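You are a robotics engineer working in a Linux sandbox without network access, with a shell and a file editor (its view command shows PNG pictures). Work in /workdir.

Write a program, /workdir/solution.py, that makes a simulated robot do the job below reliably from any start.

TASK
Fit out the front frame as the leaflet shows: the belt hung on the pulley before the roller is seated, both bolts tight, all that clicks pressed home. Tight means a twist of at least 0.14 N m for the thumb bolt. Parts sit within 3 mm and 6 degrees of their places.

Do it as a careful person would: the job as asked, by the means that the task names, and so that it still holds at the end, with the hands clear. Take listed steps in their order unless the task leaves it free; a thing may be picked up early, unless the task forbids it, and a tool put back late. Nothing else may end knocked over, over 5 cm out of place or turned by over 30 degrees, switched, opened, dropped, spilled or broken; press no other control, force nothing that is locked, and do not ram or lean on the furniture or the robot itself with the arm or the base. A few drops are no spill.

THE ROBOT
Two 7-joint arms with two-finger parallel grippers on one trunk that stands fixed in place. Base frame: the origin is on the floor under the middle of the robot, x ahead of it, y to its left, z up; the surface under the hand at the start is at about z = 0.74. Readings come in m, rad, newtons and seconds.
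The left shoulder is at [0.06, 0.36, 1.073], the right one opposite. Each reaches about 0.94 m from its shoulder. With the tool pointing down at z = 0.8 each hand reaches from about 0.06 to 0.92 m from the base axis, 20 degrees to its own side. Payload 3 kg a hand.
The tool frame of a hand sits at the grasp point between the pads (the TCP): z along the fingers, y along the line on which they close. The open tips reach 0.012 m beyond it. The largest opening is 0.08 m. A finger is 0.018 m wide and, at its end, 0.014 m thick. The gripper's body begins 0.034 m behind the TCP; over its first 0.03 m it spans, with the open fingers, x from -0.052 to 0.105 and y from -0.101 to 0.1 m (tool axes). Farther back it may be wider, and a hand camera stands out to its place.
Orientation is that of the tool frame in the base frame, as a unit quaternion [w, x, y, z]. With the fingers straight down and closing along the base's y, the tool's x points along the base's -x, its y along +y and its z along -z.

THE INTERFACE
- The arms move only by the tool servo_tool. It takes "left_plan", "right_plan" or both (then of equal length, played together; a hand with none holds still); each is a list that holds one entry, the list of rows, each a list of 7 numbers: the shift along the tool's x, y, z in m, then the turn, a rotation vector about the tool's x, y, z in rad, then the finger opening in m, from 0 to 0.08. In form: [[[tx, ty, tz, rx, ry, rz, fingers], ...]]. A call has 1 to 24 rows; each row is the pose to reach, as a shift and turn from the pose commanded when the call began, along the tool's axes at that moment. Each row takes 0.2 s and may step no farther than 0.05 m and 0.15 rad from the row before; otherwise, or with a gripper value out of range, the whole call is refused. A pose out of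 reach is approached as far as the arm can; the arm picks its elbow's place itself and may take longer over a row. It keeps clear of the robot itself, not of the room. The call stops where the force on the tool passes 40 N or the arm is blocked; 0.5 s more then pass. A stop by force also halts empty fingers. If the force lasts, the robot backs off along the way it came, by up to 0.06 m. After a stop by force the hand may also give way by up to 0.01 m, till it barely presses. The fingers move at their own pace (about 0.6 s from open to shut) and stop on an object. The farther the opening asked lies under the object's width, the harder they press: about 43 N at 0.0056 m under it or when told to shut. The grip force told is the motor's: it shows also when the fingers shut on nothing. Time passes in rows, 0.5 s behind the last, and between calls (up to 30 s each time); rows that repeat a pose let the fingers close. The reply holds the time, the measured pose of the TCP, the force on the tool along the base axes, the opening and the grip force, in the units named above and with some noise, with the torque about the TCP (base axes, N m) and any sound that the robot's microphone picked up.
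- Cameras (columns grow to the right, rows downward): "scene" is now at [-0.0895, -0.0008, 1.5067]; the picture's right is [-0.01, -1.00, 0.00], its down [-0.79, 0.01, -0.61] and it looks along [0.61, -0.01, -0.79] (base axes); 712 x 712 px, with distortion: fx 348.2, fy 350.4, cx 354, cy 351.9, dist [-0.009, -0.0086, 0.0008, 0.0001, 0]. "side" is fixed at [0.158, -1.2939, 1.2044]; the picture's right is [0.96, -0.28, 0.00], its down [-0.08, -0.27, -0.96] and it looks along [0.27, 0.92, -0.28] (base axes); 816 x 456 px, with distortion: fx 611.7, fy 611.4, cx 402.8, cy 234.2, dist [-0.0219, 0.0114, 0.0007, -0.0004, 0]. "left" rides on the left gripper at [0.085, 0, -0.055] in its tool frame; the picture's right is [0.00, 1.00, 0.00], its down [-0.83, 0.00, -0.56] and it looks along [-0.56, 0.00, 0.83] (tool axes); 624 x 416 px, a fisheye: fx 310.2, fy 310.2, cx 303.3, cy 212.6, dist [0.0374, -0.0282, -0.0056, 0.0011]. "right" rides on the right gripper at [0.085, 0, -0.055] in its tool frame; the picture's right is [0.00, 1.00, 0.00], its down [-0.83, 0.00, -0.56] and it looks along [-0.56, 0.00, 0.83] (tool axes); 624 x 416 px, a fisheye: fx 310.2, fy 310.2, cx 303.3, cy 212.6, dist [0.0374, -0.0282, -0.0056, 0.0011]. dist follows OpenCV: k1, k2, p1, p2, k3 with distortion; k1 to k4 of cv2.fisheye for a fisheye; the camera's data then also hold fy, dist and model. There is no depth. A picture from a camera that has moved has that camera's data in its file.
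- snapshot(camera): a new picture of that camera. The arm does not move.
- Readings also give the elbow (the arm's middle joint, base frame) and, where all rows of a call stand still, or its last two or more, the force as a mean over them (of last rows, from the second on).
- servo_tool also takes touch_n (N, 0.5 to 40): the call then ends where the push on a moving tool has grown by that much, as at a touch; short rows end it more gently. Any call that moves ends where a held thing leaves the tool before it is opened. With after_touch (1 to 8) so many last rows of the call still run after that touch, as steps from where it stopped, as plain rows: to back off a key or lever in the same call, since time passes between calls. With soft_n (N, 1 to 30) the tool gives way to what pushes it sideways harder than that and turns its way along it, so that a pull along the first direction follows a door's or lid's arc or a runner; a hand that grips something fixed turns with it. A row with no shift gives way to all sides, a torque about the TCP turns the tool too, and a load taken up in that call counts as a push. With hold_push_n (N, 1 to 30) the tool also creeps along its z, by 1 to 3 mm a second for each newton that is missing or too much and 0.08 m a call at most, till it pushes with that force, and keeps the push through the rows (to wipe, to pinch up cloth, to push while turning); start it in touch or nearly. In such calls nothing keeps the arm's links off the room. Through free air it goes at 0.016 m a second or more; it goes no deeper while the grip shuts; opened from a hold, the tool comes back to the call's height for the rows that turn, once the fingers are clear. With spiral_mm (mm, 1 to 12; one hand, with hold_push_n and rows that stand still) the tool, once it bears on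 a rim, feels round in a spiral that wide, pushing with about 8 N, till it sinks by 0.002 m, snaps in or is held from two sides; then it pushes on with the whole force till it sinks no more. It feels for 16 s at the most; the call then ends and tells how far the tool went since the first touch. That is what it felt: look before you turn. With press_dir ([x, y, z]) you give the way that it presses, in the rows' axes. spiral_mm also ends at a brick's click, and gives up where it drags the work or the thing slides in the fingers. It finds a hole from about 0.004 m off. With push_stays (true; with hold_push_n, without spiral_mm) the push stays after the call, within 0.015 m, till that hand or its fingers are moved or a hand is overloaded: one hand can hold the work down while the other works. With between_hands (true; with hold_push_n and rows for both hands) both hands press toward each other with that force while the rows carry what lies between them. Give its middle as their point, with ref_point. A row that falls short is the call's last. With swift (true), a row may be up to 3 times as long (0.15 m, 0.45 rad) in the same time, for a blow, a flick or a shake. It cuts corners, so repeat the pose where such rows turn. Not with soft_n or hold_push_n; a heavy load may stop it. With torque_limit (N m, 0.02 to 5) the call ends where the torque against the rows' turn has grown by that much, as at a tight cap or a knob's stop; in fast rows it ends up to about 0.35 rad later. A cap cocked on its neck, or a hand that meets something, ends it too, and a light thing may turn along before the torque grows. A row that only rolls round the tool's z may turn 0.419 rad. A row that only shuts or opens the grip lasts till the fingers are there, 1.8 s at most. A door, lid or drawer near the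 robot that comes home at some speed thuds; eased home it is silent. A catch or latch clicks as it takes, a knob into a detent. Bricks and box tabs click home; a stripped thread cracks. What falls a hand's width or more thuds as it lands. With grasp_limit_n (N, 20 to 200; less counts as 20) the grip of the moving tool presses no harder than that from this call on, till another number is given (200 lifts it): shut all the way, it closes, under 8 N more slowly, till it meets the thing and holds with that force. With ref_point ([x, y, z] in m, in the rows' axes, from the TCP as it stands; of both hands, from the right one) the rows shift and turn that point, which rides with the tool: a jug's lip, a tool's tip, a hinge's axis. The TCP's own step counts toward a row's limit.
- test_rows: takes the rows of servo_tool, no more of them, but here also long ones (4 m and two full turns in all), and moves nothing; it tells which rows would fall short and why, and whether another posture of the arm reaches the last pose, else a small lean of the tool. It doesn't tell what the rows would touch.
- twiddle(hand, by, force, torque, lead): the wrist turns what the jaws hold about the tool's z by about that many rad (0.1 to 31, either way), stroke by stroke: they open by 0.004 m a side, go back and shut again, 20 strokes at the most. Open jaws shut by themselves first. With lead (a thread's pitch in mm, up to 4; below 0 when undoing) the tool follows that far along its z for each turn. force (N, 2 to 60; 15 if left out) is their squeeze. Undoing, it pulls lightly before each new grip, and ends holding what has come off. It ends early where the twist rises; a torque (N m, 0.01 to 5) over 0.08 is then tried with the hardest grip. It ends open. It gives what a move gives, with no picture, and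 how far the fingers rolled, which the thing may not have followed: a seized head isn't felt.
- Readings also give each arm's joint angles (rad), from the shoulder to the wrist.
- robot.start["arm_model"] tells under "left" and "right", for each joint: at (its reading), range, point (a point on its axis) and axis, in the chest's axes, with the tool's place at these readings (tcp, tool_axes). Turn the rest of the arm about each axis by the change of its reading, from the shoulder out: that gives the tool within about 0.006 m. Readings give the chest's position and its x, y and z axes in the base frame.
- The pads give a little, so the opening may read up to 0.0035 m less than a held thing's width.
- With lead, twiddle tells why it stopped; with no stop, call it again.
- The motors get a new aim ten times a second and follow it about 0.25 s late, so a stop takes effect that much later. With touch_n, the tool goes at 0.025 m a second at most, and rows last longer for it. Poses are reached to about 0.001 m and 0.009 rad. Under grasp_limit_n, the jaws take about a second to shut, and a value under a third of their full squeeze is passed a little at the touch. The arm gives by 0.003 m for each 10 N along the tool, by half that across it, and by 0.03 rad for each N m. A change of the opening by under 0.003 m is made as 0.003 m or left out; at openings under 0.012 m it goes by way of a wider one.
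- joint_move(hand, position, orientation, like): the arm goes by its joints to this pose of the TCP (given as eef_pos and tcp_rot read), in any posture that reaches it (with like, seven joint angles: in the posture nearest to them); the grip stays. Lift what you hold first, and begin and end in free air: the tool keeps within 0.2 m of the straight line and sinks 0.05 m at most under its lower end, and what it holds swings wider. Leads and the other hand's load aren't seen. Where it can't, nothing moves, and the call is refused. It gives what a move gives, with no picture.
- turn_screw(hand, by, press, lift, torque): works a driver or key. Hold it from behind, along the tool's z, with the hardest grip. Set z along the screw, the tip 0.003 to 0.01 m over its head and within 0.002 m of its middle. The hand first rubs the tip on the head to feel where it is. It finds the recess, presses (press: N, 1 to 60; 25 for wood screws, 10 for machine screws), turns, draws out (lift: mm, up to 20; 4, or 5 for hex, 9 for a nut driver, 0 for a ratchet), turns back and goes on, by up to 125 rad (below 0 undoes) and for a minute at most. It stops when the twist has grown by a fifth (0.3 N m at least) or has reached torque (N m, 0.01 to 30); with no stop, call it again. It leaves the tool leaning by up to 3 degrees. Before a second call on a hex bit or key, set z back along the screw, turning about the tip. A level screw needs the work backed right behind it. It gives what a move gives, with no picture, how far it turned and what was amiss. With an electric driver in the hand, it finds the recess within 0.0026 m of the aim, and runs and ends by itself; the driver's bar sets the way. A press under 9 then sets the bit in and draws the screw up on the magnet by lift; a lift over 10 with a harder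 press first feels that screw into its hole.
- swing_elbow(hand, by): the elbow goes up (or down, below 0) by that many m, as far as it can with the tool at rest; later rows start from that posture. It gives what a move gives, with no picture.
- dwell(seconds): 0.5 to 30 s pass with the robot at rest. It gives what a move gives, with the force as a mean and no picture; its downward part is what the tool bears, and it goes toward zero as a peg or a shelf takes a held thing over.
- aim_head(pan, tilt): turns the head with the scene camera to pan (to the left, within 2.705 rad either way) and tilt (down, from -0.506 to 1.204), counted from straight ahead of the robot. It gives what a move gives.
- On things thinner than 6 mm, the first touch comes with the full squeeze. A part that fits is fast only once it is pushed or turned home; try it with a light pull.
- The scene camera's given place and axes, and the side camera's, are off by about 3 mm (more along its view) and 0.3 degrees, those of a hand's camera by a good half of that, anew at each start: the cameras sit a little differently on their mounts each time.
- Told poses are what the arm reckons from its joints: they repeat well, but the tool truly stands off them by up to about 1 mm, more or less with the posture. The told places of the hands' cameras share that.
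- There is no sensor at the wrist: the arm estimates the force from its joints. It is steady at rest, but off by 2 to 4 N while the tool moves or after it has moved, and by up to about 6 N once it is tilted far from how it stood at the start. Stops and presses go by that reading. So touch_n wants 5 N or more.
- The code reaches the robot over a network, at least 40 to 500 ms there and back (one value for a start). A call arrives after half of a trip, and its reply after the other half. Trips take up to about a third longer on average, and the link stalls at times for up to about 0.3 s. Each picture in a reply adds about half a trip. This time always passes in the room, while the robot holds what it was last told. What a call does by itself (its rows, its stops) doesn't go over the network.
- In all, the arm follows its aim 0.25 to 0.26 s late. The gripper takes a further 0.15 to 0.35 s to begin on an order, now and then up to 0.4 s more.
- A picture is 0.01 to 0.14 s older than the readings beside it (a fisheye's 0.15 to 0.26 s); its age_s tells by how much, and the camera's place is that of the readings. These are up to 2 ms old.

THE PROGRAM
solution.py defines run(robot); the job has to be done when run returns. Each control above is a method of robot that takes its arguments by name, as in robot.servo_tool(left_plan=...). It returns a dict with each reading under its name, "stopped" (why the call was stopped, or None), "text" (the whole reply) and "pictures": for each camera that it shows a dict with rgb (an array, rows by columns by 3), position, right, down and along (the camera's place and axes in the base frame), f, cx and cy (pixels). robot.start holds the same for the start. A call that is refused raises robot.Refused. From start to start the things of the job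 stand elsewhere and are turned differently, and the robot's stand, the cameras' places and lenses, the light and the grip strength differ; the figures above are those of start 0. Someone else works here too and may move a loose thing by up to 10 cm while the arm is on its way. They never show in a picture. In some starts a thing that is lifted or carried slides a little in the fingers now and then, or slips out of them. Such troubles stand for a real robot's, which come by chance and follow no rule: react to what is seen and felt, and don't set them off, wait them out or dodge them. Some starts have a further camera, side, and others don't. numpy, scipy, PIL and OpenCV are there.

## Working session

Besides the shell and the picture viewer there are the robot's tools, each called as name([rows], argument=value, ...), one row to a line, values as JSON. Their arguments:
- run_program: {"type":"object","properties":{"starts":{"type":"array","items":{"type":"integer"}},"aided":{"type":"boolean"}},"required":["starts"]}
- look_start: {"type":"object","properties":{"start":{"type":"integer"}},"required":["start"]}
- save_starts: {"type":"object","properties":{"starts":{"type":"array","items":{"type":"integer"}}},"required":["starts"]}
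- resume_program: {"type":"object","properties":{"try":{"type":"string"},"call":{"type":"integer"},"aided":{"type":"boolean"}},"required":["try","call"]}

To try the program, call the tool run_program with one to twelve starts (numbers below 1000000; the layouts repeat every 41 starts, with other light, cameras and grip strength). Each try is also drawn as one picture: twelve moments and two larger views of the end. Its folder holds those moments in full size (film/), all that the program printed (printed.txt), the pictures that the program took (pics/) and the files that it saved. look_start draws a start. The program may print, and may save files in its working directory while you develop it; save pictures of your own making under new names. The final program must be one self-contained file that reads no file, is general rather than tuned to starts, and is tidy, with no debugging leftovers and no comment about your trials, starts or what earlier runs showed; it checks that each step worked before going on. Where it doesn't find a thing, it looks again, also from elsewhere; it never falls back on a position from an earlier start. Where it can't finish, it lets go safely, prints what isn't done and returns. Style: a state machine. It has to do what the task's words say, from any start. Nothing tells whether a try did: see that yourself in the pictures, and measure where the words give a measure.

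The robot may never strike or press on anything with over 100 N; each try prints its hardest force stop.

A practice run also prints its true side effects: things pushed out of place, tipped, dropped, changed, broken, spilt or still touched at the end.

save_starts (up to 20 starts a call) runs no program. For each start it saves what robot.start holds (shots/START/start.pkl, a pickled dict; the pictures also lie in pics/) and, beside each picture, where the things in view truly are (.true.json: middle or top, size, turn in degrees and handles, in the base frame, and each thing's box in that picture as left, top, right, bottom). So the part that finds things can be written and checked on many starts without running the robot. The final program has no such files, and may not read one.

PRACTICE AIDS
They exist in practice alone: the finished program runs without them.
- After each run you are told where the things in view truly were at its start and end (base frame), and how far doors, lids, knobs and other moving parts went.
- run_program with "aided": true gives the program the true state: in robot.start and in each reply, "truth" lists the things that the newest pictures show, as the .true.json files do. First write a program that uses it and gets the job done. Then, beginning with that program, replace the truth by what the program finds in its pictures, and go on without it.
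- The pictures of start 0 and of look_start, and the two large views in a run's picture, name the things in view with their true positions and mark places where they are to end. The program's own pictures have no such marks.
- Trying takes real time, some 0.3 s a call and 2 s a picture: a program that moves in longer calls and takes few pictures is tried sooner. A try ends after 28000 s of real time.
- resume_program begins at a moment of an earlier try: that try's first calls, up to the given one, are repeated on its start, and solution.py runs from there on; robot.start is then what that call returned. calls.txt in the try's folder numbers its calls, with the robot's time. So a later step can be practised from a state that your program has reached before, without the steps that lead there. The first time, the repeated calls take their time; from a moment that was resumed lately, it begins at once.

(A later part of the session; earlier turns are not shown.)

```bash
cd /workdir; python3 -c "
import numpy,scipy,cv2,PIL; print(numpy.__version__,scipy.__version__,cv2.__version__,PIL.__version__)"
python3 -c "import torch" ; python3 -c "import sklearn"; python3 -c "import matplotlib"; python3 -c "import mujoco"; which gcc g++ cc
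python3 - <<'E'
import json,pickle,numpy as np
for s in range(40):
    st=pickle.load(open(f'shots/{s}/start.pkl','rb'))
    names={}
    for c in st['pictures']:
        d=json.load(open(f'shots/{s}/pics/000_{c}.true.json'))
        for t in d['things']: names[(t['name'],tuple(t['centre']))]=t
    from collections import Counter
    print(s, list(st['pictures']), {k:v['rgb'].shape[:2] for k,v in st['pictures'].items()}, st['left_eef_pos'], st['right_eef_pos'], st['chest position'], st['head pan, tilt'], len(names))
    if s<4:
        for k,t in names.items(): print('    ',t)
E
```

```text
2.3.5 1.16.1 4.12.0 12.3.0
0 ['scene', 'right', 'left', 'side'] {'scene': (712, 712), 'right': (416, 624), 'left': (416, 624), 'side': (456, 816)} [0.6503, 0.1515, 1.0819] [0.475, -0.2134, 1.0417] [-0.0001, -0.0001, 1.0729] [-0.009, 0.918] 16
     {'name': 'drive roller', 'centre': [0.313, -0.015, 0.813], 'size': [0.446, 0.072, 0.072], 'yaw': -90.0, 'tilt': 0, 'foot_top_z': [0.777, 0.849], 'box': [290, 216, 340, 290]}
     {'name': 'ribbed belt', 'centre': [0.323, -0.381, 0.744], 'size': [0.1, 0.1, 0.009], 'yaw': -90.0, 'tilt': 0, 'foot_top_z': [0.74, 0.749], 'box': [316, 331, 377, 364]}
     {'name': 'frame wheel', 'centre': [0.44, 0.39, 0.769], 'size': [0.029, 0.05, 0.05], 'yaw': -90.0, 'tilt': 0, 'foot_top_z': [0.744, 0.794], 'box': [326, 207, 344, 219]}
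     {'name': 'motor pad', 'centre': [0.712, 0.386, 0.749], 'size': [0.032, 0.032, 0.018], 'yaw': -82.0, 'tilt': 0, 'foot_top_z': [0.74, 0.758], 'box': [421, 213, 431, 221]}
     {'name': 'frame wheel', 'centre': [0.44, -0.42, 0.769], 'size': [0.029, 0.05, 0.05], 'yaw': -90.0, 'tilt': 0, 'foot_top_z': [0.744, 0.794], 'box': [405, 319, 437, 350]}
     {'name': 'motor pad', 'centre': [0.604, -0.4, 0.749], 'size': [0.032, 0.032, 0.018], 'yaw': -121.0, 'tilt': 0, 'foot_top_z': [0.74, 0.758], 'box': [497, 321, 516, 338]}
     {'name': 'finned power module', 'centre': [0.3, 0.365, 0.755], 'size': [0.11, 0.052, 0.03], 'yaw': -102.0, 'tilt': 0, 'foot_top_z': [0.74, 0.77], 'box': [275, 218, 294, 238]}
     {'name': 'capacitor', 'centre': [0.378, 0.399, 0.758], 'size': [0.025, 0.025, 0.036], 'yaw': -76.0, 'tilt': 0, 'foot_top_z': [0.74, 0.776], 'box': [309, 213, 318, 228]}
     {'name': 'cord grommet', 'centre': [0.344, 0.2, 0.751], 'size': [0.028, 0.037, 0.022], 'yaw': -29.0, 'tilt': 0, 'foot_top_z': [0.74, 0.762]}
     {'name': 'wheel hood', 'centre': [0.448, 0.271, 0.754], 'size': [0.036, 0.063, 0.028], 'yaw': -119.0, 'tilt': 0, 'foot_top_z': [0.74, 0.768]}
     {'name': 'deck cushion', 'centre': [0.521, 0.286, 0.747], 'size': [0.026, 0.026, 0.014], 'yaw': -87.0, 'tilt': 0, 'foot_top_z': [0.74, 0.754]}
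     {'name': 'corner bumper', 'centre': [0.605, 0.255, 0.75], 'size': [0.028, 0.028, 0.02], 'yaw': -64.0, 'tilt': 0, 'foot_top_z': [0.74, 0.76]}
     {'name': 'thumb bolt', 'centre': [0.525, 0.39, 0.763], 'size': [0.025, 0.025, 0.04], 'yaw': -90.0, 'tilt': 0, 'foot_top_z': [0.743, 0.783], 'box': [360, 208, 368, 217]}
     {'name': 'wheel hood', 'centre': [0.431, -0.304, 0.754], 'size': [0.036, 0.063, 0.028], 'yaw': -85.0, 'tilt': 0, 'foot_top_z': [0.74, 0.768], 'box': [377, 303, 417, 330]}
     {'name': 'deck cushion', 'centre': [0.55, -0.296, 0.747], 'size': [0.026, 0.026, 0.014], 'yaw': -86.0, 'tilt': 0, 'foot_top_z': [0.74, 0.754], 'box': [450, 305, 464, 317]}
     {'name': 'corner bumper', 'centre': [0.699, -0.34, 0.75], 'size': [0.028, 0.028, 0.02], 'yaw': -81.0, 'tilt': 0, 'foot_top_z': [0.74, 0.76], 'box': [531, 303, 547, 317]}
1 ['scene', 'right', 'left', 'side'] {'scene': (712, 712), 'right': (416, 624), 'left': (416, 624), 'side': (456, 816)} [0.5028, 0.1739, 1.09] [0.5933, -0.253, 1.0116] [-0.0001, 0.0, 1.0729] [-0.061, 0.876] 16
     {'name': 'drive roller', 'centre': [0.313, -0.015, 0.813], 'size': [0.446, 0.072, 0.072], 'yaw': -90.0, 'tilt': 0, 'foot_top_z': [0.777, 0.849], 'box': [440, 190, 488, 290]}
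     {'name': 'ribbed belt', 'centre': [0.319, -0.423, 0.744], 'size': [0.1, 0.1, 0.009], 'yaw': -81.0, 'tilt': 0, 'foot_top_z': [0.74, 0.749], 'box': [487, 198, 495, 211]}
     {'name': 'frame wheel', 'centre': [0.44, 0.39, 0.769], 'size': [0.029, 0.05, 0.05], 'yaw': -90.0, 'tilt': 0, 'foot_top_z': [0.744, 0.794], 'box': [311, 355, 352, 393]}
     {'name': 'motor pad', 'centre': [0.608, 0.353, 0.749], 'size': [0.032, 0.032, 0.018], 'yaw': -114.0, 'tilt': 0, 'foot_top_z': [0.74, 0.758], 'box': [215, 345, 240, 367]}
     {'name': 'frame wheel', 'centre': [0.44, -0.42, 0.769], 'size': [0.029, 0.05, 0.05], 'yaw': -90.0, 'tilt': 0, 'foot_top_z': [0.744, 0.794], 'box': [420, 183, 440, 199]}
     {'name': 'motor pad', 'centre': [0.642, -0.425, 0.749], 'size': [0.032, 0.032, 0.018], 'yaw': -117.0, 'tilt': 0, 'foot_top_z': [0.74, 0.758], 'box': [353, 191, 362, 195]}
     {'name': 'finned power module', 'centre': [0.31, 0.373, 0.755], 'size': [0.11, 0.052, 0.03], 'yaw': -93.0, 'tilt': 0, 'foot_top_z': [0.74, 0.77], 'box': [404, 359, 461, 431]}
     {'name': 'capacitor', 'centre': [0.373, 0.358, 0.758], 'size': [0.025, 0.025, 0.036], 'yaw': -92.0, 'tilt': 0, 'foot_top_z': [0.74, 0.776], 'box': [378, 356, 399, 390]}
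     {'name': 'cord grommet', 'centre': [0.35, 0.251, 0.751], 'size': [0.028, 0.037, 0.022], 'yaw': 34.0, 'tilt': 0, 'foot_top_z': [0.74, 0.762], 'box': [407, 322, 435, 351]}
     {'name': 'wheel hood', 'centre': [0.452, 0.305, 0.754], 'size': [0.036, 0.063, 0.028], 'yaw': -101.0, 'tilt': 0, 'foot_top_z': [0.74, 0.768], 'box': [317, 328, 369, 367]}
     {'name': 'deck cushion', 'centre': [0.549, 0.284, 0.747], 'size': [0.026, 0.026, 0.014], 'yaw': -88.0, 'tilt': 0, 'foot_top_z': [0.74, 0.754], 'box': [276, 327, 295, 344]}
     {'name': 'corner bumper', 'centre': [0.599, 0.272, 0.75], 'size': [0.028, 0.028, 0.02], 'yaw': -60.0, 'tilt': 0, 'foot_top_z': [0.74, 0.76], 'box': [249, 317, 268, 336]}
     {'name': 'thumb bolt', 'centre': [0.525, 0.39, 0.763], 'size': [0.025, 0.025, 0.04], 'yaw': -90.0, 'tilt': 0, 'foot_top_z': [0.743, 0.783], 'box': [258, 351, 279, 373]}
     {'name': 'wheel hood', 'centre': [0.452, -0.349, 0.754], 'size': [0.036, 0.063, 0.028], 'yaw': -103.0, 'tilt': 0, 'foot_top_z': [0.74, 0.768]}
     {'name': 'deck cushion', 'centre': [0.433, -0.281, 0.747], 'size': [0.026, 0.026, 0.014], 'yaw': -85.0, 'tilt': 0, 'foot_top_z': [0.74, 0.754]}
     {'name': 'corner bumper', 'centre': [0.63, -0.318, 0.75], 'size': [0.028, 0.028, 0.02], 'yaw': -76.0, 'tilt': 0, 'foot_top_z': [0.74, 0.76]}
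2 ['scene', 'right', 'left', 'side'] {'scene': (712, 712), 'right': (416, 624), 'left': (416, 624), 'side': (456, 816)} [0.553, 0.2238, 1.0447] [0.5232, -0.3086, 1.0779] [-0.0001, -0.0001, 1.0731] [-0.003, 0.976] 16
     {'name': 'drive roller', 'centre': [0.313, -0.015, 0.813], 'size': [0.446, 0.072, 0.072], 'yaw': -90.0, 'tilt': 0, 'foot_top_z': [0.777, 0.849], 'box': [295, 189, 374, 298]}
     {'name': 'ribbed belt', 'centre': [0.331, -0.399, 0.744], 'size': [0.1, 0.1, 0.009], 'yaw': -79.0, 'tilt': 0, 'foot_top_z': [0.74, 0.749], 'box': [378, 365, 448, 422]}
     {'name': 'frame wheel', 'centre': [0.44, 0.39, 0.769], 'size': [0.029, 0.05, 0.05], 'yaw': -90.0, 'tilt': 0, 'foot_top_z': [0.744, 0.794], 'box': [323, 164, 342, 183]}
     {'name': 'motor pad', 'centre': [0.641, 0.342, 0.749], 'size': [0.032, 0.032, 0.018], 'yaw': -62.0, 'tilt': 0, 'foot_top_z': [0.74, 0.758], 'box': [404, 171, 413, 176]}
     {'name': 'frame wheel', 'centre': [0.44, -0.42, 0.769], 'size': [0.029, 0.05, 0.05], 'yaw': -90.0, 'tilt': 0, 'foot_top_z': [0.744, 0.794], 'box': [471, 351, 506, 385]}
     {'name': 'motor pad', 'centre': [0.577, -0.465, 0.749], 'size': [0.032, 0.032, 0.018], 'yaw': -73.0, 'tilt': 0, 'foot_top_z': [0.74, 0.758], 'box': [571, 363, 593, 386]}
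     {'name': 'finned power module', 'centre': [0.298, 0.35, 0.755], 'size': [0.11, 0.052, 0.03], 'yaw': -77.0, 'tilt': 0, 'foot_top_z': [0.74, 0.77], 'box': [265, 180, 297, 207]}
     {'name': 'capacitor', 'centre': [0.376, 0.414, 0.758], 'size': [0.025, 0.025, 0.036], 'yaw': -92.0, 'tilt': 0, 'foot_top_z': [0.74, 0.776], 'box': [302, 170, 312, 186]}
     {'name': 'cord grommet', 'centre': [0.37, 0.287, 0.751], 'size': [0.028, 0.037, 0.022], 'yaw': 5.0, 'tilt': 0, 'foot_top_z': [0.74, 0.762], 'box': [312, 191, 325, 205]}
     {'name': 'wheel hood', 'centre': [0.469, 0.315, 0.754], 'size': [0.036, 0.063, 0.028], 'yaw': -107.0, 'tilt': 0, 'foot_top_z': [0.74, 0.768], 'box': [339, 180, 363, 186]}
     {'name': 'deck cushion', 'centre': [0.62, 0.276, 0.747], 'size': [0.026, 0.026, 0.014], 'yaw': -92.0, 'tilt': 0, 'foot_top_z': [0.74, 0.754]}
     {'name': 'corner bumper', 'centre': [0.676, 0.171, 0.75], 'size': [0.028, 0.028, 0.02], 'yaw': -76.0, 'tilt': 0, 'foot_top_z': [0.74, 0.76], 'box': [443, 192, 453, 202]}
     {'name': 'thumb bolt', 'centre': [0.525, 0.39, 0.763], 'size': [0.025, 0.025, 0.04], 'yaw': -90.0, 'tilt': 0, 'foot_top_z': [0.743, 0.783], 'box': [358, 163, 367, 172]}
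     {'name': 'wheel hood', 'centre': [0.454, -0.306, 0.754], 'size': [0.036, 0.063, 0.028], 'yaw': -58.0, 'tilt': 0, 'foot_top_z': [0.74, 0.768], 'box': [439, 308, 478, 349]}
     {'name': 'deck cushion', 'centre': [0.569, -0.284, 0.747], 'size': [0.026, 0.026, 0.014], 'yaw': -99.0, 'tilt': 0, 'foot_top_z': [0.74, 0.754], 'box': [503, 300, 519, 315]}
     {'name': 'corner bumper', 'centre': [0.587, -0.359, 0.75], 'size': [0.028, 0.028, 0.02], 'yaw': -66.0, 'tilt': 0, 'foot_top_z': [0.74, 0.76], 'box': [536, 320, 555, 339]}
3 ['scene', 'right', 'left', 'side'] {'scene': (712, 712), 'right': (416, 624), 'left': (416, 624), 'side': (456, 816)} [0.5469, 0.1486, 1.0307] [0.4789, -0.2651, 1.0761] [0.0001, -0.0, 1.0729] [0.003, 0.929] 16
     {'name': 'drive roller', 'centre': [0.313, -0.015, 0.813], 'size': [0.446, 0.072, 0.072], 'yaw': -90.0, 'tilt': 0, 'foot_top_z': [0.777, 0.849], 'box': [457, 185, 502, 290]}
     {'name': 'ribbed belt', 'centre': [0.333, -0.389, 0.744], 'size': [0.1, 0.1, 0.009], 'yaw': -86.0, 'tilt': 0, 'foot_top_z': [0.74, 0.749], 'box': [467, 181, 503, 196]}
     {'name': 'frame wheel', 'centre': [0.44, 0.39, 0.769], 'size': [0.029, 0.05, 0.05], 'yaw': -90.0, 'tilt': 0, 'foot_top_z': [0.744, 0.794], 'box': [361, 345, 391, 372]}
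     {'name': 'motor pad', 'centre': [0.657, 0.367, 0.749], 'size': [0.032, 0.032, 0.018], 'yaw': -99.0, 'tilt': 0, 'foot_top_z': [0.74, 0.758], 'box': [258, 333, 275, 351]}
     {'name': 'frame wheel', 'centre': [0.44, -0.42, 0.769], 'size': [0.029, 0.05, 0.05], 'yaw': -90.0, 'tilt': 0, 'foot_top_z': [0.744, 0.794], 'box': [441, 165, 459, 182]}
     {'name': 'motor pad', 'centre': [0.579, -0.469, 0.749], 'size': [0.032, 0.032, 0.018], 'yaw': -69.0, 'tilt': 0, 'foot_top_z': [0.74, 0.758], 'box': [401, 165, 412, 174]}
     {'name': 'finned power module', 'centre': [0.298, 0.37, 0.755], 'size': [0.11, 0.052, 0.03], 'yaw': -76.0, 'tilt': 0, 'foot_top_z': [0.74, 0.77], 'box': [441, 348, 477, 398]}
     {'name': 'capacitor', 'centre': [0.386, 0.349, 0.758], 'size': [0.025, 0.025, 0.036], 'yaw': -83.0, 'tilt': 0, 'foot_top_z': [0.74, 0.776], 'box': [404, 341, 419, 365]}
     {'name': 'cord grommet', 'centre': [0.347, 0.268, 0.751], 'size': [0.028, 0.037, 0.022], 'yaw': 11.0, 'tilt': 0, 'foot_top_z': [0.74, 0.762], 'box': [433, 321, 449, 341]}
     {'name': 'wheel hood', 'centre': [0.45, 0.314, 0.754], 'size': [0.036, 0.063, 0.028], 'yaw': -96.0, 'tilt': 0, 'foot_top_z': [0.74, 0.768], 'box': [362, 322, 401, 352]}
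     {'name': 'deck cushion', 'centre': [0.488, 0.247, 0.747], 'size': [0.026, 0.026, 0.014], 'yaw': -103.0, 'tilt': 0, 'foot_top_z': [0.74, 0.754], 'box': [365, 309, 378, 323]}
     {'name': 'corner bumper', 'centre': [0.704, 0.273, 0.75], 'size': [0.028, 0.028, 0.02], 'yaw': -95.0, 'tilt': 0, 'foot_top_z': [0.74, 0.76], 'box': [256, 301, 271, 316]}
     {'name': 'thumb bolt', 'centre': [0.525, 0.39, 0.763], 'size': [0.025, 0.025, 0.04], 'yaw': -90.0, 'tilt': 0, 'foot_top_z': [0.743, 0.783], 'box': [321, 341, 337, 357]}
     {'name': 'wheel hood', 'centre': [0.471, -0.327, 0.754], 'size': [0.036, 0.063, 0.028], 'yaw': -109.0, 'tilt': 0, 'foot_top_z': [0.74, 0.768], 'box': [422, 181, 446, 188]}
     {'name': 'deck cushion', 'centre': [0.557, -0.341, 0.747], 'size': [0.026, 0.026, 0.014], 'yaw': -69.0, 'tilt': 0, 'foot_top_z': [0.74, 0.754]}
     {'name': 'corner bumper', 'centre': [0.617, -0.326, 0.75], 'size': [0.028, 0.028, 0.02], 'yaw': -57.0, 'tilt': 0, 'foot_top_z': [0.74, 0.76]}
4 ['scene', 'right', 'left', 'side'] {'scene': (712, 712), 'right': (416, 624), 'left': (416, 624), 'side': (456, 816)} [0.5046, 0.1747, 1.0294] [0.5889, -0.2848, 1.0529] [0.0, 0.0001, 1.073] [0.021, 0.899] 16
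5 ['scene', 'right', 'left', 'side'] {'scene': (712, 712), 'right': (416, 624), 'left': (416, 624), 'side': (456, 816)} [0.5544, 0.1394, 1.1056] [0.6223, -0.3191, 1.0665] [0.0001, 0.0001, 1.0731] [-0.04, 0.935] 16
6 ['scene', 'right', 'left', 'side'] {'scene': (712, 712), 'right': (416, 624), 'left': (416, 624), 'side': (456, 816)} [0.4974, 0.1716, 1.0216] [0.5792, -0.3098, 1.0885] [0.0, 0.0, 1.0729] [-0.042, 0.915] 16
7 ['scene', 'right', 'left', 'side'] {'scene': (712, 712), 'right': (416, 624), 'left': (416, 624), 'side': (456, 816)} [0.6338, 0.197, 1.0194] [0.53, -0.2473, 1.0224] [-0.0, -0.0, 1.0729] [-0.01, 0.778] 16
8 ['scene', 'right', 'left', 'side'] {'scene': (712, 712), 'right': (416, 624), 'left': (416, 624), 'side': (456, 816)} [0.559, 0.2082, 1.0802] [0.5208, -0.3232, 1.1048] [0.0001, 0.0001, 1.073] [-0.016, 0.916] 16
9 ['scene', 'right', 'left', 'side'] {'scene': (712, 712), 'right': (416, 624), 'left': (416, 624), 'side': (456, 816)} [0.5721, 0.2131, 1.1175] [0.4776, -0.2188, 1.0687] [-0.0001, 0.0001, 1.0728] [-0.017, 0.913] 16
10 ['scene', 'right', 'left', 'side'] {'scene': (712, 712), 'right': (416, 624), 'left': (416, 624), 'side': (456, 816)} [0.6548, 0.1387, 1.115] [0.4748, -0.3085, 1.0161] [-0.0, 0.0, 1.0728] [-0.089, 0.991] 16
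11 ['scene', 'right', 'left', 'side'] {'scene': (712, 712), 'right': (416, 624), 'left': (416, 624), 'side': (456, 816)} [0.5726, 0.2176, 1.1107] [0.556, -0.2349, 1.1002] [-0.0, 0.0002, 1.073] [-0.061, 1.025] 16
12 ['scene', 'right', 'left', 'side'] {'scene': (712, 712), 'right': (416, 624), 'left': (416, 624), 'side': (456, 816)} [0.637, 0.2479, 1.1112] [0.5004, -0.3261, 1.0332] [0.0001, 0.0002, 1.073] [-0.002, 1.004] 16
13 ['scene', 'right', 'left', 'side'] {'scene': (712, 712), 'right': (416, 624), 'left': (416, 624), 'side': (456, 816)} [0.616, 0.2136, 1.0511] [0.5469, -0.2816, 1.0893] [-0.0001, -0.0, 1.073] [0.028, 0.897] 16
14 ['scene', 'right', 'left', 'side'] {'scene': (712, 712), 'right': (416, 624), 'left': (416, 624), 'side': (456, 816)} [0.5789, 0.1941, 1.0831] [0.4929, -0.2092, 1.1054] [-0.0001, -0.0002, 1.073] [-0.033, 0.906] 16
15 ['scene', 'right', 'left', 'side'] {'scene': (712, 712), 'right': (416, 624), 'left': (416, 624), 'side': (456, 816)} [0.5395, 0.2163, 1.1136] [0.5135, -0.3301, 1.0623] [-0.0, 0.0, 1.0732] [-0.059, 0.972] 16
16 ['scene', 'right', 'left', 'side'] {'scene': (712, 712), 'right': (416, 624), 'left': (416, 624), 'side': (456, 816)} [0.5477, 0.1807, 1.0547] [0.5839, -0.2828, 1.0648] [0.0001, 0.0, 1.0729] [-0.037, 0.972] 16
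17 ['scene', 'right', 'left', 'side'] {'scene': (712, 712), 'right': (416, 624), 'left': (416, 624), 'side': (456, 816)} [0.5331, 0.1618, 1.0605] [0.5943, -0.2577, 1.1092] [0.0001, 0.0001, 1.0732] [-0.042, 0.866] 16
18 ['scene', 'right', 'left', 'side'] {'scene': (712, 712), 'right': (416, 624), 'left': (416, 624), 'side': (456, 816)} [0.5676, 0.185, 1.0363] [0.4997, -0.277, 1.0324] [0.0001, -0.0, 1.073] [-0.042, 0.869] 16
19 ['scene', 'right', 'left', 'side'] {'scene': (712, 712), 'right': (416, 624), 'left': (416, 624), 'side': (456, 816)} [0.5534, 0.1395, 1.0202] [0.5286, -0.2525, 1.0717] [0.0, 0.0001, 1.073] [-0.014, 1.089] 16
20 ['scene', 'right', 'left', 'side'] {'scene': (712, 712), 'right': (416, 624), 'left': (416, 624), 'side': (456, 816)} [0.6481, 0.2577, 1.0271] [0.5623, -0.2753, 1.1139] [0.0, -0.0, 1.0731] [-0.113, 0.946] 16
21 ['scene', 'right', 'left', 'side'] {'scene': (712, 712), 'right': (416, 624), 'left': (416, 624), 'side': (456, 816)} [0.656, 0.1505, 1.0678] [0.5556, -0.2307, 1.0578] [0.0, 0.0, 1.0729] [0.009, 0.846] 16
22 ['scene', 'right', 'left', 'side'] {'scene': (712, 712), 'right': (416, 624), 'left': (416, 624), 'side': (456, 816)} [0.5748, 0.2178, 1.022] [0.504, -0.2375, 1.0251] [-0.0, -0.0001, 1.073] [-0.012, 0.972] 16
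23 ['scene', 'right', 'left', 'side'] {'scene': (712, 712), 'right': (416, 624), 'left': (416, 624), 'side': (456, 816)} [0.5495, 0.1192, 1.0879] [0.5133, -0.343, 1.0696] [0.0, 0.0, 1.0731] [0.03, 1.086] 16
24 ['scene', 'right', 'left', 'side'] {'scene': (712, 712), 'right': (416, 624), 'left': (416, 624), 'side': (456, 816)} [0.475, 0.1981, 1.0155] [0.5367, -0.2532, 1.1016] [-0.0, -0.0, 1.0732] [-0.002, 1.08] 16
25 ['scene', 'right', 'left', 'side'] {'scene': (712, 712), 'right': (416, 624), 'left': (416, 624), 'side': (456, 816)} [0.6015, 0.2325, 1.0772] [0.4989, -0.224, 1.0558] [-0.0001, 0.0, 1.073] [-0.08, 1.049] 16
26 ['scene', 'right', 'left', 'side'] {'scene': (712, 712), 'right': (416, 624), 'left': (416, 624), 'side': (456, 816)} [0.5532, 0.1096, 1.0233] [0.4952, -0.2732, 1.036] [-0.0001, 0.0002, 1.0729] [-0.005, 1.026] 16
27 ['scene', 'right', 'left', 'side'] {'scene': (712, 712), 'right': (416, 624), 'left': (416, 624), 'side': (456, 816)} [0.5118, 0.2497, 1.0253] [0.6357, -0.2817, 1.0688] [0.0001, 0.0001, 1.073] [0.009, 0.66] 16
28 ['scene', 'right', 'left', 'side'] {'scene': (712, 712), 'right': (416, 624), 'left': (416, 624), 'side': (456, 816)} [0.5235, 0.1805, 1.0334] [0.4855, -0.2868, 1.0238] [0.0001, 0.0, 1.073] [-0.035, 0.944] 16
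29 ['scene', 'right', 'left', 'side'] {'scene': (712, 712), 'right': (416, 624), 'left': (416, 624), 'side': (456, 816)} [0.484, 0.1708, 1.0706] [0.5861, -0.365, 1.0843] [-0.0, 0.0002, 1.0732] [-0.077, 1.094] 16
30 ['scene', 'right', 'left', 'side'] {'scene': (712, 712), 'right': (416, 624), 'left': (416, 624), 'side': (456, 816)} [0.66, 0.1741, 1.075] [0.5179, -0.2823, 1.1094] [-0.0, -0.0001, 1.073] [-0.068, 1.08] 16
31 ['scene', 'right', 'left', 'side'] {'scene': (712, 712), 'right': (416, 624), 'left': (416, 624), 'side': (456, 816)} [0.5584, 0.1859, 1.0581] [0.534, -0.2661, 1.0257] [0.0001, -0.0001, 1.0731] [0.009, 0.962] 16
32 ['scene', 'right', 'left', 'side'] {'scene': (712, 712), 'right': (416, 624), 'left': (416, 624), 'side': (456, 816)} [0.6589, 0.1582, 1.0972] [0.5916, -0.2634, 1.0806] [0.0, 0.0001, 1.0729] [-0.003, 0.744] 16
33 ['scene', 'right', 'left', 'side'] {'scene': (712, 712), 'right': (416, 624), 'left': (416, 624), 'side': (456, 816)} [0.5336, 0.2265, 1.0611] [0.5274, -0.2368, 1.0678] [-0.0001, 0.0001, 1.0729] [-0.016, 0.859] 16
34 ['scene', 'right', 'left', 'side'] {'scene': (712, 712), 'right': (416, 624), 'left': (416, 624), 'side': (456, 816)} [0.4981, 0.1723, 1.0321] [0.4842, -0.1862, 1.0145] [0.0001, -0.0, 1.073] [-0.035, 0.88] 16
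35 ['scene', 'right', 'left', 'side'] {'scene': (712, 712), 'right': (416, 624), 'left': (416, 624), 'side': (456, 816)} [0.5984, 0.2309, 1.0931] [0.471, -0.2891, 1.0283] [-0.0001, -0.0001, 1.0729] [-0.101, 0.892] 16
36 ['scene', 'right', 'left', 'side'] {'scene': (712, 712), 'right': (416, 624), 'left': (416, 624), 'side': (456, 816)} [0.5456, 0.1788, 1.0287] [0.4873, -0.2093, 1.017] [-0.0001, -0.0001, 1.0732] [-0.033, 0.894] 16
37 ['scene', 'right', 'left', 'side'] {'scene': (712, 712), 'right': (416, 624), 'left': (416, 624), 'side': (456, 816)} [0.61, 0.1217, 1.0159] [0.5782, -0.3103, 1.1042] [-0.0, -0.0001, 1.0732] [-0.016, 0.927] 16
38 ['scene', 'right', 'left', 'side'] {'scene': (712, 712), 'right': (416, 624), 'left': (416, 624), 'side': (456, 816)} [0.6515, 0.1679, 1.0731] [0.4963, -0.2208, 1.0329] [-0.0001, 0.0, 1.0731] [-0.031, 0.934] 16
39 ['scene', 'right', 'left', 'side'] {'scene': (712, 712), 'right': (416, 624), 'left': (416, 624), 'side': (456, 816)} [0.5077, 0.2042, 1.0979] [0.6108, -0.3181, 1.0603] [0.0001, 0.0, 1.073] [-0.051, 0.958] 16Traceback (most recent call last):
  File "<string>", line 1, in <module>
    import torch
ModuleNotFoundError: No module named 'torch'
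Traceback (most recent call last):
  File "<string>", line 1, in <module>
    import sklearn
ModuleNotFoundError: No module named 'sklearn'
Traceback (most recent call last):
  File "<string>", line 1, in <module>
    import matplotlib
ModuleNotFoundError: No module named 'matplotlib'
which: no gcc in (/usr/local/sbin:/usr/local/bin:/usr/sbin:/usr/bin:/sbin:/bin)
which: no g++ in (/usr/local/sbin:/usr/local/bin:/usr/sbin:/usr/bin:/sbin:/bin)
which: no cc in (/usr/local/sbin:/usr/local/bin:/usr/sbin:/usr/bin:/sbin:/bin)
```

View /workdir/shots/1/pics/000_scene.png

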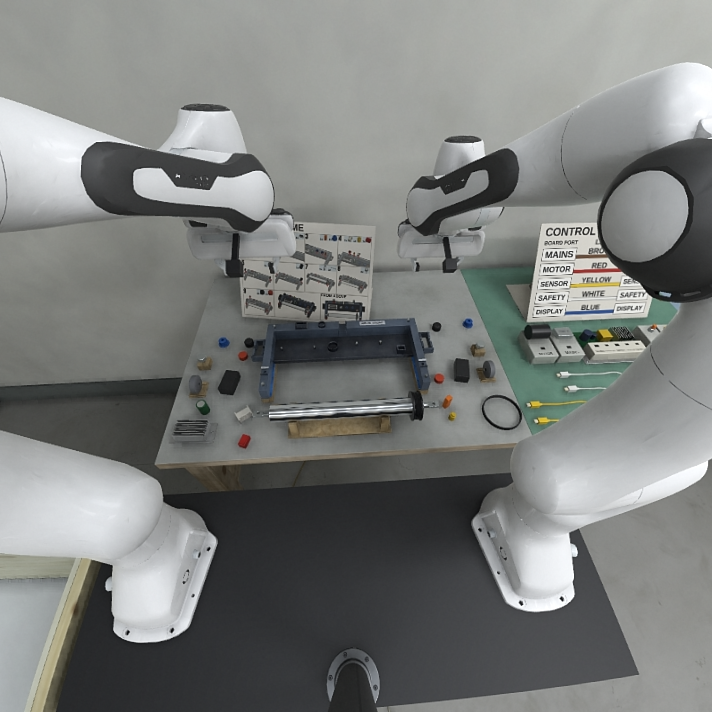

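```bash
mkdir -p /workdir/dev; cd /workdir/dev; cat > geo.py <<'E'
import numpy as np, cv2, json, pickle
from PIL import Image
def load(path):
    c=json.load(open(path.replace('.png','.json')))
    c={k:(np.array(v) if isinstance(v,list) else v) for k,v in c.items()}
    c['rgb']=np.array(Image.open(path).convert('RGB'))
    return c
def axes(c):
    R=np.array([c['right'],c['down'],c['along']],float).T
    u,_,vt=np.linalg.svd(R); return u@vt
def project(c,P):
    P=np.asarray(P,float); q=(P-c['position'])@axes(c)
    d=c['dist']
    if c['model']=='fisheye':
        r=np.hypot(q[...,0],q[...,1])+1e-12; th=np.arctan2(r,q[...,2]); t2=th*th
        td=th*(1+t2*(d[0]+t2*(d[1]+t2*(d[2]+t2*d[3]))))
        x=q[...,0]/r*td; y=q[...,1]/r*td
    else:
        a=q[...,0]/q[...,2]; b=q[...,1]/q[...,2]; r2=a*a+b*b
        k=1+r2*(d[0]+r2*(d[1]+r2*d[4]))
        x=a*k+2*d[2]*a*b+d[3]*(r2+2*a*a); y=b*k+d[2]*(r2+2*b*b)+2*d[3]*a*b
    return np.stack([x*c['f']+c['cx'],y*c['fy']+c['cy']],-1)
def ray(c,uv):
    uv=np.asarray(uv,float); sh=uv.shape
    K=np.array([[c['f'],0,c['cx']],[0,c['fy'],c['cy']],[0,0,1]])
    p=uv.reshape(-1,1,2)
    if c['model']=='fisheye':
        x=(p[:,0,0]-c['cx'])/c['f']; y=(p[:,0,1]-c['cy'])/c['fy']; td=np.hypot(x,y)+1e-12; th=td.copy(); d=c['dist']
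        for _ in range(12):
            t2=th*th; th=td/(1+t2*(d[0]+t2*(d[1]+t2*(d[2]+t2*d[3]))))
        v=np.stack([x/td*np.sin(th),y/td*np.sin(th),np.cos(th)],-1)
    else:
        n=cv2.undistortPoints(p,K,np.array(c['dist'],float))[:,0]
        v=np.c_[n,np.ones(len(n))]; v/=np.linalg.norm(v,axis=1)[:,None]
    return (v@axes(c).T).reshape(sh[:-1]+(3,))
def onz(c,uv,z):
    d=ray(c,uv); t=(z-c['position'][2])/d[...,2]
    return c['position']+d*t[...,None]
def tri(obs):
    A=np.zeros((3,3)); b=np.zeros(3)
    for c,uv in obs:
        d=ray(c,uv); M=np.eye(3)-np.outer(d,d); A+=M; b+=M@c['position']
    P=np.linalg.solve(A,b)
    return P,[float(np.round(np.linalg.norm(project(c,P)-uv),1)) for c,uv in obs]
def rect(c,o,ex,ey,w,h,res):
    u,v=np.meshgrid(np.arange(int(w/res))*res,np.arange(int(h/res))*res)
    P=np.asarray(o)+u[...,None]*np.asarray(ex)+v[...,None]*np.asarray(ey)
    m=project(c,P).astype(np.float32)
    return cv2.remap(c['rgb'],m[...,0],m[...,1],cv2.INTER_CUBIC)
def top(c,x0,x1,y0,y1,z,res,grid=None):
    im=rect(c,[x1,y1,z],[0,-1,0],[-1,0,0],y1-y0,x1-x0,res).copy()
    if grid:
        for x in np.arange(np.ceil(x0/grid),x1/grid)*grid:
            r=int(round((x1-x)/res)); cv2.line(im,(0,r),(8,r),(255,255,0),1); cv2.putText(im,'%d'%round(x*1000),(10,r+4),0,0.35,(255,255,0),1)
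            for y in np.arange(np.ceil(y0/grid),y1/grid)*grid:
                cv2.circle(im,(int(round((y1-y)/res)),r),1,(255,255,0),-1)
        for y in np.arange(np.ceil(y0/grid),y1/grid)*grid:
            r=int(round((y1-y)/res)); cv2.line(im,(r,0),(r,8),(255,255,0),1); cv2.putText(im,'%d'%round(y*1000),(r-12,20),0,0.35,(255,255,0),1)
    return im
def save(im,p): Image.fromarray(im).save(p)
E
python3 - <<'E'
from geo import *
sc,sd,l,r=[load(f'../shots/0/pics/000_{n}.png') for n in ['scene','side','left','right']]
print(tri([(sc,(296,200)),(sd,(492,140)),(l,(304,361))]))
print(onz(l,(298,99),0.74),onz(r,(263,245),0.74))
print(tri([(sc,(441,303)),(r,(263,245)),(sd,(524,298))]))
save(cv2.resize(sd['rgb'][120:400,240:640],None,fx=3,fy=3,interpolation=cv2.INTER_CUBIC),'/tmp/a.png')
E
```

```text
(array([0.81391672, 0.15116082, 1.00214672]), [1.0, 0.1, 2.6])
[0.65769369 0.14447489 0.74      ] [ 0.69269717 -0.27492632  0.74      ]
(array([ 0.69428143, -0.27752753,  0.74091116]), [2.6, 2.0, 4.9])
```

View /tmp/a.png

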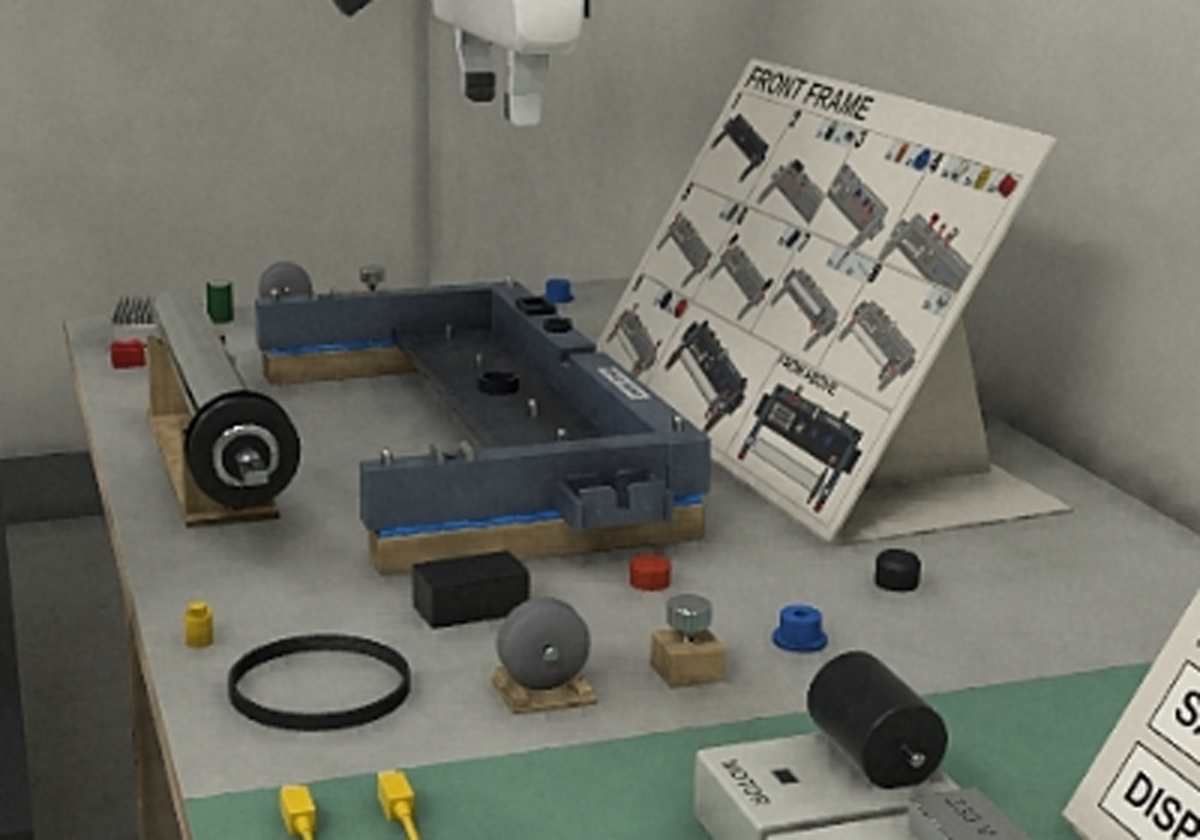

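```bash
cd /workdir/dev; cat > base0.py <<'E'
import numpy as np, cv2
from scipy.spatial.transform import Rotation as Rot
DOWN=np.diag([-1.,1.,-1.])
def Rz(a): return Rot.from_rotvec([0,0,a]).as_matrix()
def Ry(a): return Rot.from_rotvec([0,a,0]).as_matrix()
def Rx(a): return Rot.from_rotvec([a,0,0]).as_matrix()
CAM=np.array([0.085,0,-0.055])
rad=np.radians
class B:
    def __init__(s,robot):
        s.r=robot; s.last=dict(robot.start); s.grip={h:min(0.08,robot.start[h+'_width']) for h in ('left','right')}
    def up(s,rep):
        s.last.update(rep); return rep
    def pose(s,h):
        q=s.last[h+'_tcp_rot']; return np.array(s.last[h+'_eef_pos']),Rot.from_quat([q[1],q[2],q[3],q[0]]).as_matrix()
    def go(s,h,p,R=None,g=None,step=0.04,**kw):
        if g is not None: s.grip[h]=g
        while True:
            p0,R0=s.pose(h)
            if R is None: R=R0
            d=R0.T@(np.array(p)-p0); w=Rot.from_matrix(R0.T@R).as_rotvec()
            n=int(max(1,np.ceil(np.linalg.norm(d)/step),np.ceil(np.linalg.norm(w)/0.14)))
            rows=[[*map(float,d*i/n),*map(float,w*i/n),s.grip[h]] for i in range(1,min(n,24)+1)]
            rep=s.up(s.r.servo_tool(**{h+'_plan':[rows]},**kw))
            if n<=24 or rep['stopped']: break
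        if rep['stopped']: print('STOP',rep['stopped'])
        return rep
    def cam(s,h,c,R):
        rep=s.go(h,np.array(c)-R@CAM,R)
        return rep
    def snap(s,h):
        return s.up(s.r.snapshot(camera=h))['pictures'][h]
E
cat base0.py > ../solution.py; cat >> ../solution.py <<'E'
def run(robot):
    b=B(robot)
    print([k for k in dir(robot) if not k.startswith('_')])
    rep=b.go('right',[0.45,-0.45,1.05],DOWN)
    print(rep['text']); print(list(rep), list(rep['pictures']))
    BL=np.array([0.658,0.144,0.74]); ex=np.array([0.035,-0.419,0]); ey=np.array([0.152,0.012,0.259])
    n=np.cross(ex,ey); n/=np.linalg.norm(n); print(n)
    yaw=np.arctan2(0.035,0.419)
    for v,pitch,dist in ((0.76,26,0.15),(0.46,20,0.15),(0.17,0,0.17)):
        us=(0.125,0.375,0.625,0.875)
        for u in (us if v!=0.46 else us[::-1]):
            R=Rz(yaw)@Ry(-rad(pitch))@DOWN
            along=R@np.array([-0.56,0,0.83]); dn=R@np.array([-0.83,0,-0.56])
            c=BL+u*ex+v*ey-along*dist+dn*0.02
            rep=b.cam('left',c,R)
            print(b.pose('left')[0], c-R@CAM, list(rep['pictures']))
            if 'left' not in rep['pictures']: b.snap('left')
    print(b.last['text'])
    b.go('left',[0.6,-0.2,1.05],DOWN)
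    b.go('left',[0.45,0.45,1.05],DOWN)
    b.snap('scene')
E
```

```text
(no output)
```

run_program(starts=[0], aided=true)

```text
start 0: the program ran to its end; ended at 31 s after 28 calls; force stops 0; side effects: none; picture: runs/003_start0/film.png
truly, at the start (base frame, m): drive roller middle [0.313, -0.015, 0.813], turned -90.0 degrees; ribbed belt middle [0.323, -0.381, 0.744], turned -90.0 degrees; frame wheel middle [0.44, 0.39, 0.769], turned -90.0 degrees; motor pad middle [0.712, 0.386, 0.749], turned -82.0 degrees; frame wheel middle [0.44, -0.42, 0.769], turned -90.0 degrees; motor pad middle [0.604, -0.4, 0.749], turned -121.0 degrees; finned power module middle [0.3, 0.365, 0.755], turned -102.0 degrees; capacitor middle [0.378, 0.399, 0.758], turned -76.0 degrees; cord grommet middle [0.344, 0.2, 0.751], turned -29.0 degrees; wheel hood middle [0.448, 0.271, 0.754], turned -119.0 degrees; deck cushion middle [0.521, 0.286, 0.747], turned -87.0 degrees; corner bumper middle [0.605, 0.255, 0.75], turned -64.0 degrees; thumb bolt middle [0.525, 0.39, 0.763], turned -90.0 degrees; wheel hood middle [0.431, -0.304, 0.754], turned -85.0 degrees; deck cushion middle [0.55, -0.296, 0.747], turned -86.0 degrees; corner bumper middle [0.699, -0.34, 0.75], turned -81.0 degrees
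truly, at the end (base frame, m): drive roller middle [0.313, -0.015, 0.813], turned -90.0 degrees; ribbed belt middle [0.323, -0.381, 0.744], turned -90.0 degrees; frame wheel middle [0.44, 0.39, 0.769], turned -90.0 degrees; motor pad middle [0.712, 0.386, 0.749], turned -82.0 degrees; frame wheel middle [0.44, -0.42, 0.769], turned -90.0 degrees; motor pad middle [0.604, -0.4, 0.749], turned -121.0 degrees; finned power module middle [0.3, 0.365, 0.755], turned -102.0 degrees; capacitor middle [0.378, 0.399, 0.758], turned -76.0 degrees; cord grommet middle [0.344, 0.2, 0.751], turned -29.0 degrees; wheel hood middle [0.448, 0.271, 0.754], turned -119.0 degrees; deck cushion middle [0.521, 0.286, 0.747], turned -87.0 degrees; corner bumper middle [0.605, 0.255, 0.75], turned -64.0 degrees; thumb bolt middle [0.525, 0.39, 0.763], turned -90.0 degrees; wheel hood middle [0.431, -0.304, 0.754], turned -85.0 degrees; deck cushion middle [0.55, -0.296, 0.747], turned -86.0 degrees; corner bumper middle [0.699, -0.34, 0.75], turned -81.0 degrees
['Refused', 'start']
clock: 1.9
left_eef_pos: [0.6502, 0.1517, 1.0819]
left_tcp_rot: [0.0, -0.001, 1.0, 0.0]
left_wrist_force: [2.5, -3.4, 0.2]
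left_wrist_torque: [0.36, 0.26, 0.02]
left_width: 0.0801
left_finger_force: 0.1
left_joint angles: [0.276, 0.23, 0.07, 1.74, -0.017, 1.173, 0.353]
left_elbow: [0.2051, 0.313, 1.362]
right_eef_pos: [0.4488, -0.4502, 1.0506]
right_tcp_rot: [0.001, -0.002, 1.0, 0.001]
right_wrist_force: [0.4, 0.0, 1.4]
right_wrist_torque: [-0.01, 0.16, -0.06]
right_width: 0.0801
right_finger_force: 0.1
right_joint angles: [-0.031, -0.438, -0.19, 2.569, -0.091, 1.004, -0.157]
right_elbow: [-0.001, -0.3741, 1.3939]
right joints allow a turn about the tool's z of: [3.142, -4.189]
chest position: [-0.0002, 0.0001, 1.0729]
chest axes: [[1.0, 0.0, 0.0001], [0.0, 1.0, -0.0002], [-0.0001, 0.0002, 1.0]]
head pan, tilt: [-0.009, 0.918]
['stopped', 'text', 'clock', 'left_eef_pos', 'left_tcp_rot', 'left_wrist_force', 'left_wrist_torque', 'left_width', 'left_finger_force', 'left_joint angles', 'left_elbow', 'right_eef_pos', 'right_tcp_rot', 'right_wrist_force', 'right_wrist_torque', 'right_width', 'right_finger_force', 'right_joint angles', 'right_elbow', "right joints allow a turn about the tool's z of", 'chest position', 'chest axes', 'head pan, tilt', 'truth', 'pictures'] []
[-0.85877108 -0.07173505  0.50731284]
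[0.7583 0.0994 1.0172] [0.7584051  0.09911697 1.01708801] []
[ 0.766  -0.0059  1.0173] [ 0.7671551  -0.00563303  1.01708801] []
[ 0.7763 -0.1105  1.016 ] [ 0.7759051  -0.11038303  1.01708801] []
[ 0.7767 -0.1228  1.0169] [ 0.7846551  -0.21513303  1.01708801] []
[ 0.7742 -0.1256  1.0131] [ 0.74752096 -0.21802586  0.94099275] []
[ 0.7391 -0.1129  0.9409] [ 0.73877096 -0.11327586  0.94099275] []
[ 0.7296 -0.0112  0.94  ] [ 0.73002096 -0.00852586  0.94099275] []
[0.7209 0.097  0.942 ] [0.72127096 0.09622414 0.94099275] []
[0.6946 0.0946 0.8811] [0.69459279 0.09419775 0.88133   ] []
[ 0.7027 -0.0108  0.8813] [ 0.70334279 -0.01055225  0.88133   ] []
[ 0.7114 -0.1145  0.8811] [ 0.71209279 -0.11530225  0.88133   ] []
[ 0.7112 -0.1166  0.8812] [ 0.72084279 -0.22005225  0.88133   ] []
taken
```

```bash
cd /workdir; ls runs/003_start0 runs/003_start0/pics runs/003_start0/film; cat runs/003_start0/calls.txt; cd dev; python3 - <<'E'
from geo import *
import glob
fs=sorted(glob.glob('../runs/003_start0/pics/*left.png'))
print(fs)
E
```

```text
runs/003_start0:
calls.txt
film
film.png
pics
printed.txt
solution.py

runs/003_start0/film:
00_0s.png
01_6s.png
02_6s.png
03_11s.png
04_17s.png
05_17s.png
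06_22s.png
07_22s.png
08_31s.png
09_31s.png
10_31s.png
11_31s.png

runs/003_start0/pics:
000_left.json
000_left.png
000_right.json
000_right.png
000_scene.json
000_scene.png
000_side.json
000_side.png
003_left.json
003_left.png
006_left.json
006_left.png
008_left.json
008_left.png
010_left.json
010_left.png
013_left.json
013_left.png
015_left.json
015_left.png
017_left.json
017_left.png
020_left.json
020_left.png
022_left.json
022_left.png
024_left.json
024_left.png
027_left.json
027_left.png
029_left.json
029_left.png
033_scene.json
033_scene.png
1 1.9 s servo_tool
2 4.1 s servo_tool
3 4.3 s snapshot
4 5.8 s servo_tool
5 6.0 s snapshot
6 7.6 s servo_tool
7 7.8 s snapshot
8 9.5 s servo_tool
9 9.7 s snapshot
10 11.0 s servo_tool
11 11.2 s snapshot
12 12.7 s servo_tool
13 12.9 s snapshot
14 15.0 s servo_tool
15 15.1 s snapshot
16 16.7 s servo_tool
17 16.8 s snapshot
18 18.9 s servo_tool
19 19.1 s snapshot
20 20.6 s servo_tool
21 20.8 s snapshot
22 22.4 s servo_tool
23 22.5 s snapshot
24 23.5 s servo_tool
25 23.7 s snapshot
26 25.8 s servo_tool
27 30.8 s servo_tool
28 30.9 s snapshot
['../runs/003_start0/pics/000_left.png', '../runs/003_start0/pics/003_left.png', '../runs/003_start0/pics/006_left.png', '../runs/003_start0/pics/008_left.png', '../runs/003_start0/pics/010_left.png', '../runs/003_start0/pics/013_left.png', '../runs/003_start0/pics/015_left.png', '../runs/003_start0/pics/017_left.png', '../runs/003_start0/pics/020_left.png', '../runs/003_start0/pics/022_left.png', '../runs/003_start0/pics/024_left.png', '../runs/003_start0/pics/027_left.png', '../runs/003_start0/pics/029_left.png']
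```

View /workdir/runs/003_start0/film.png

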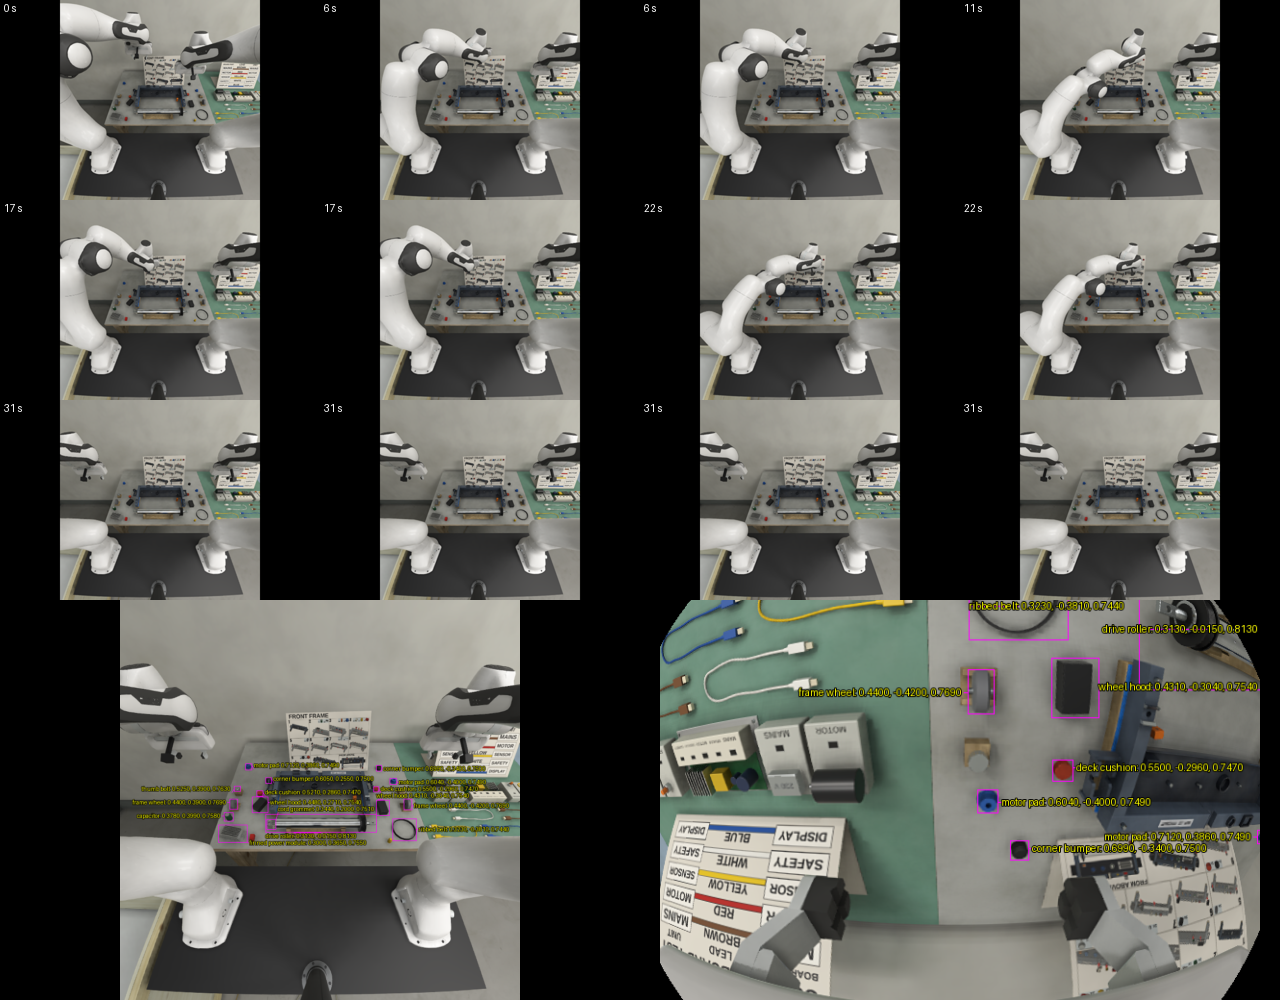

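```bash
cd /workdir/dev; python3 - <<'E'
from geo import *
import glob
fs=sorted(glob.glob('../runs/003_start0/pics/*left.png'))[1:]
BL=np.array([0.658,0.144,0.74]); ex=np.array([0.035,-0.419,0]); ey=np.array([0.152,0.012,0.259])
ux=ex/np.linalg.norm(ex); uy=ey/np.linalg.norm(ey)
k=0; T={}
for i,v in enumerate((0.76,0.46,0.17)):
    us=(0.125,0.375,0.625,0.875)
    for u in (us if v!=0.46 else us[::-1]):
        c=load(fs[k]); k+=1
        T[i,us.index(u)]=rect(c,BL+u*ex+v*ey-ux*0.065+uy*0.05,ux,-uy,0.13,0.105,0.00018)
for i in range(3):
    save(np.vstack([np.hstack([T[i,0],T[i,1]]),np.hstack([T[i,2],T[i,3]])]),f'/tmp/l{i}.png')
E
```

```text
(no output)
```

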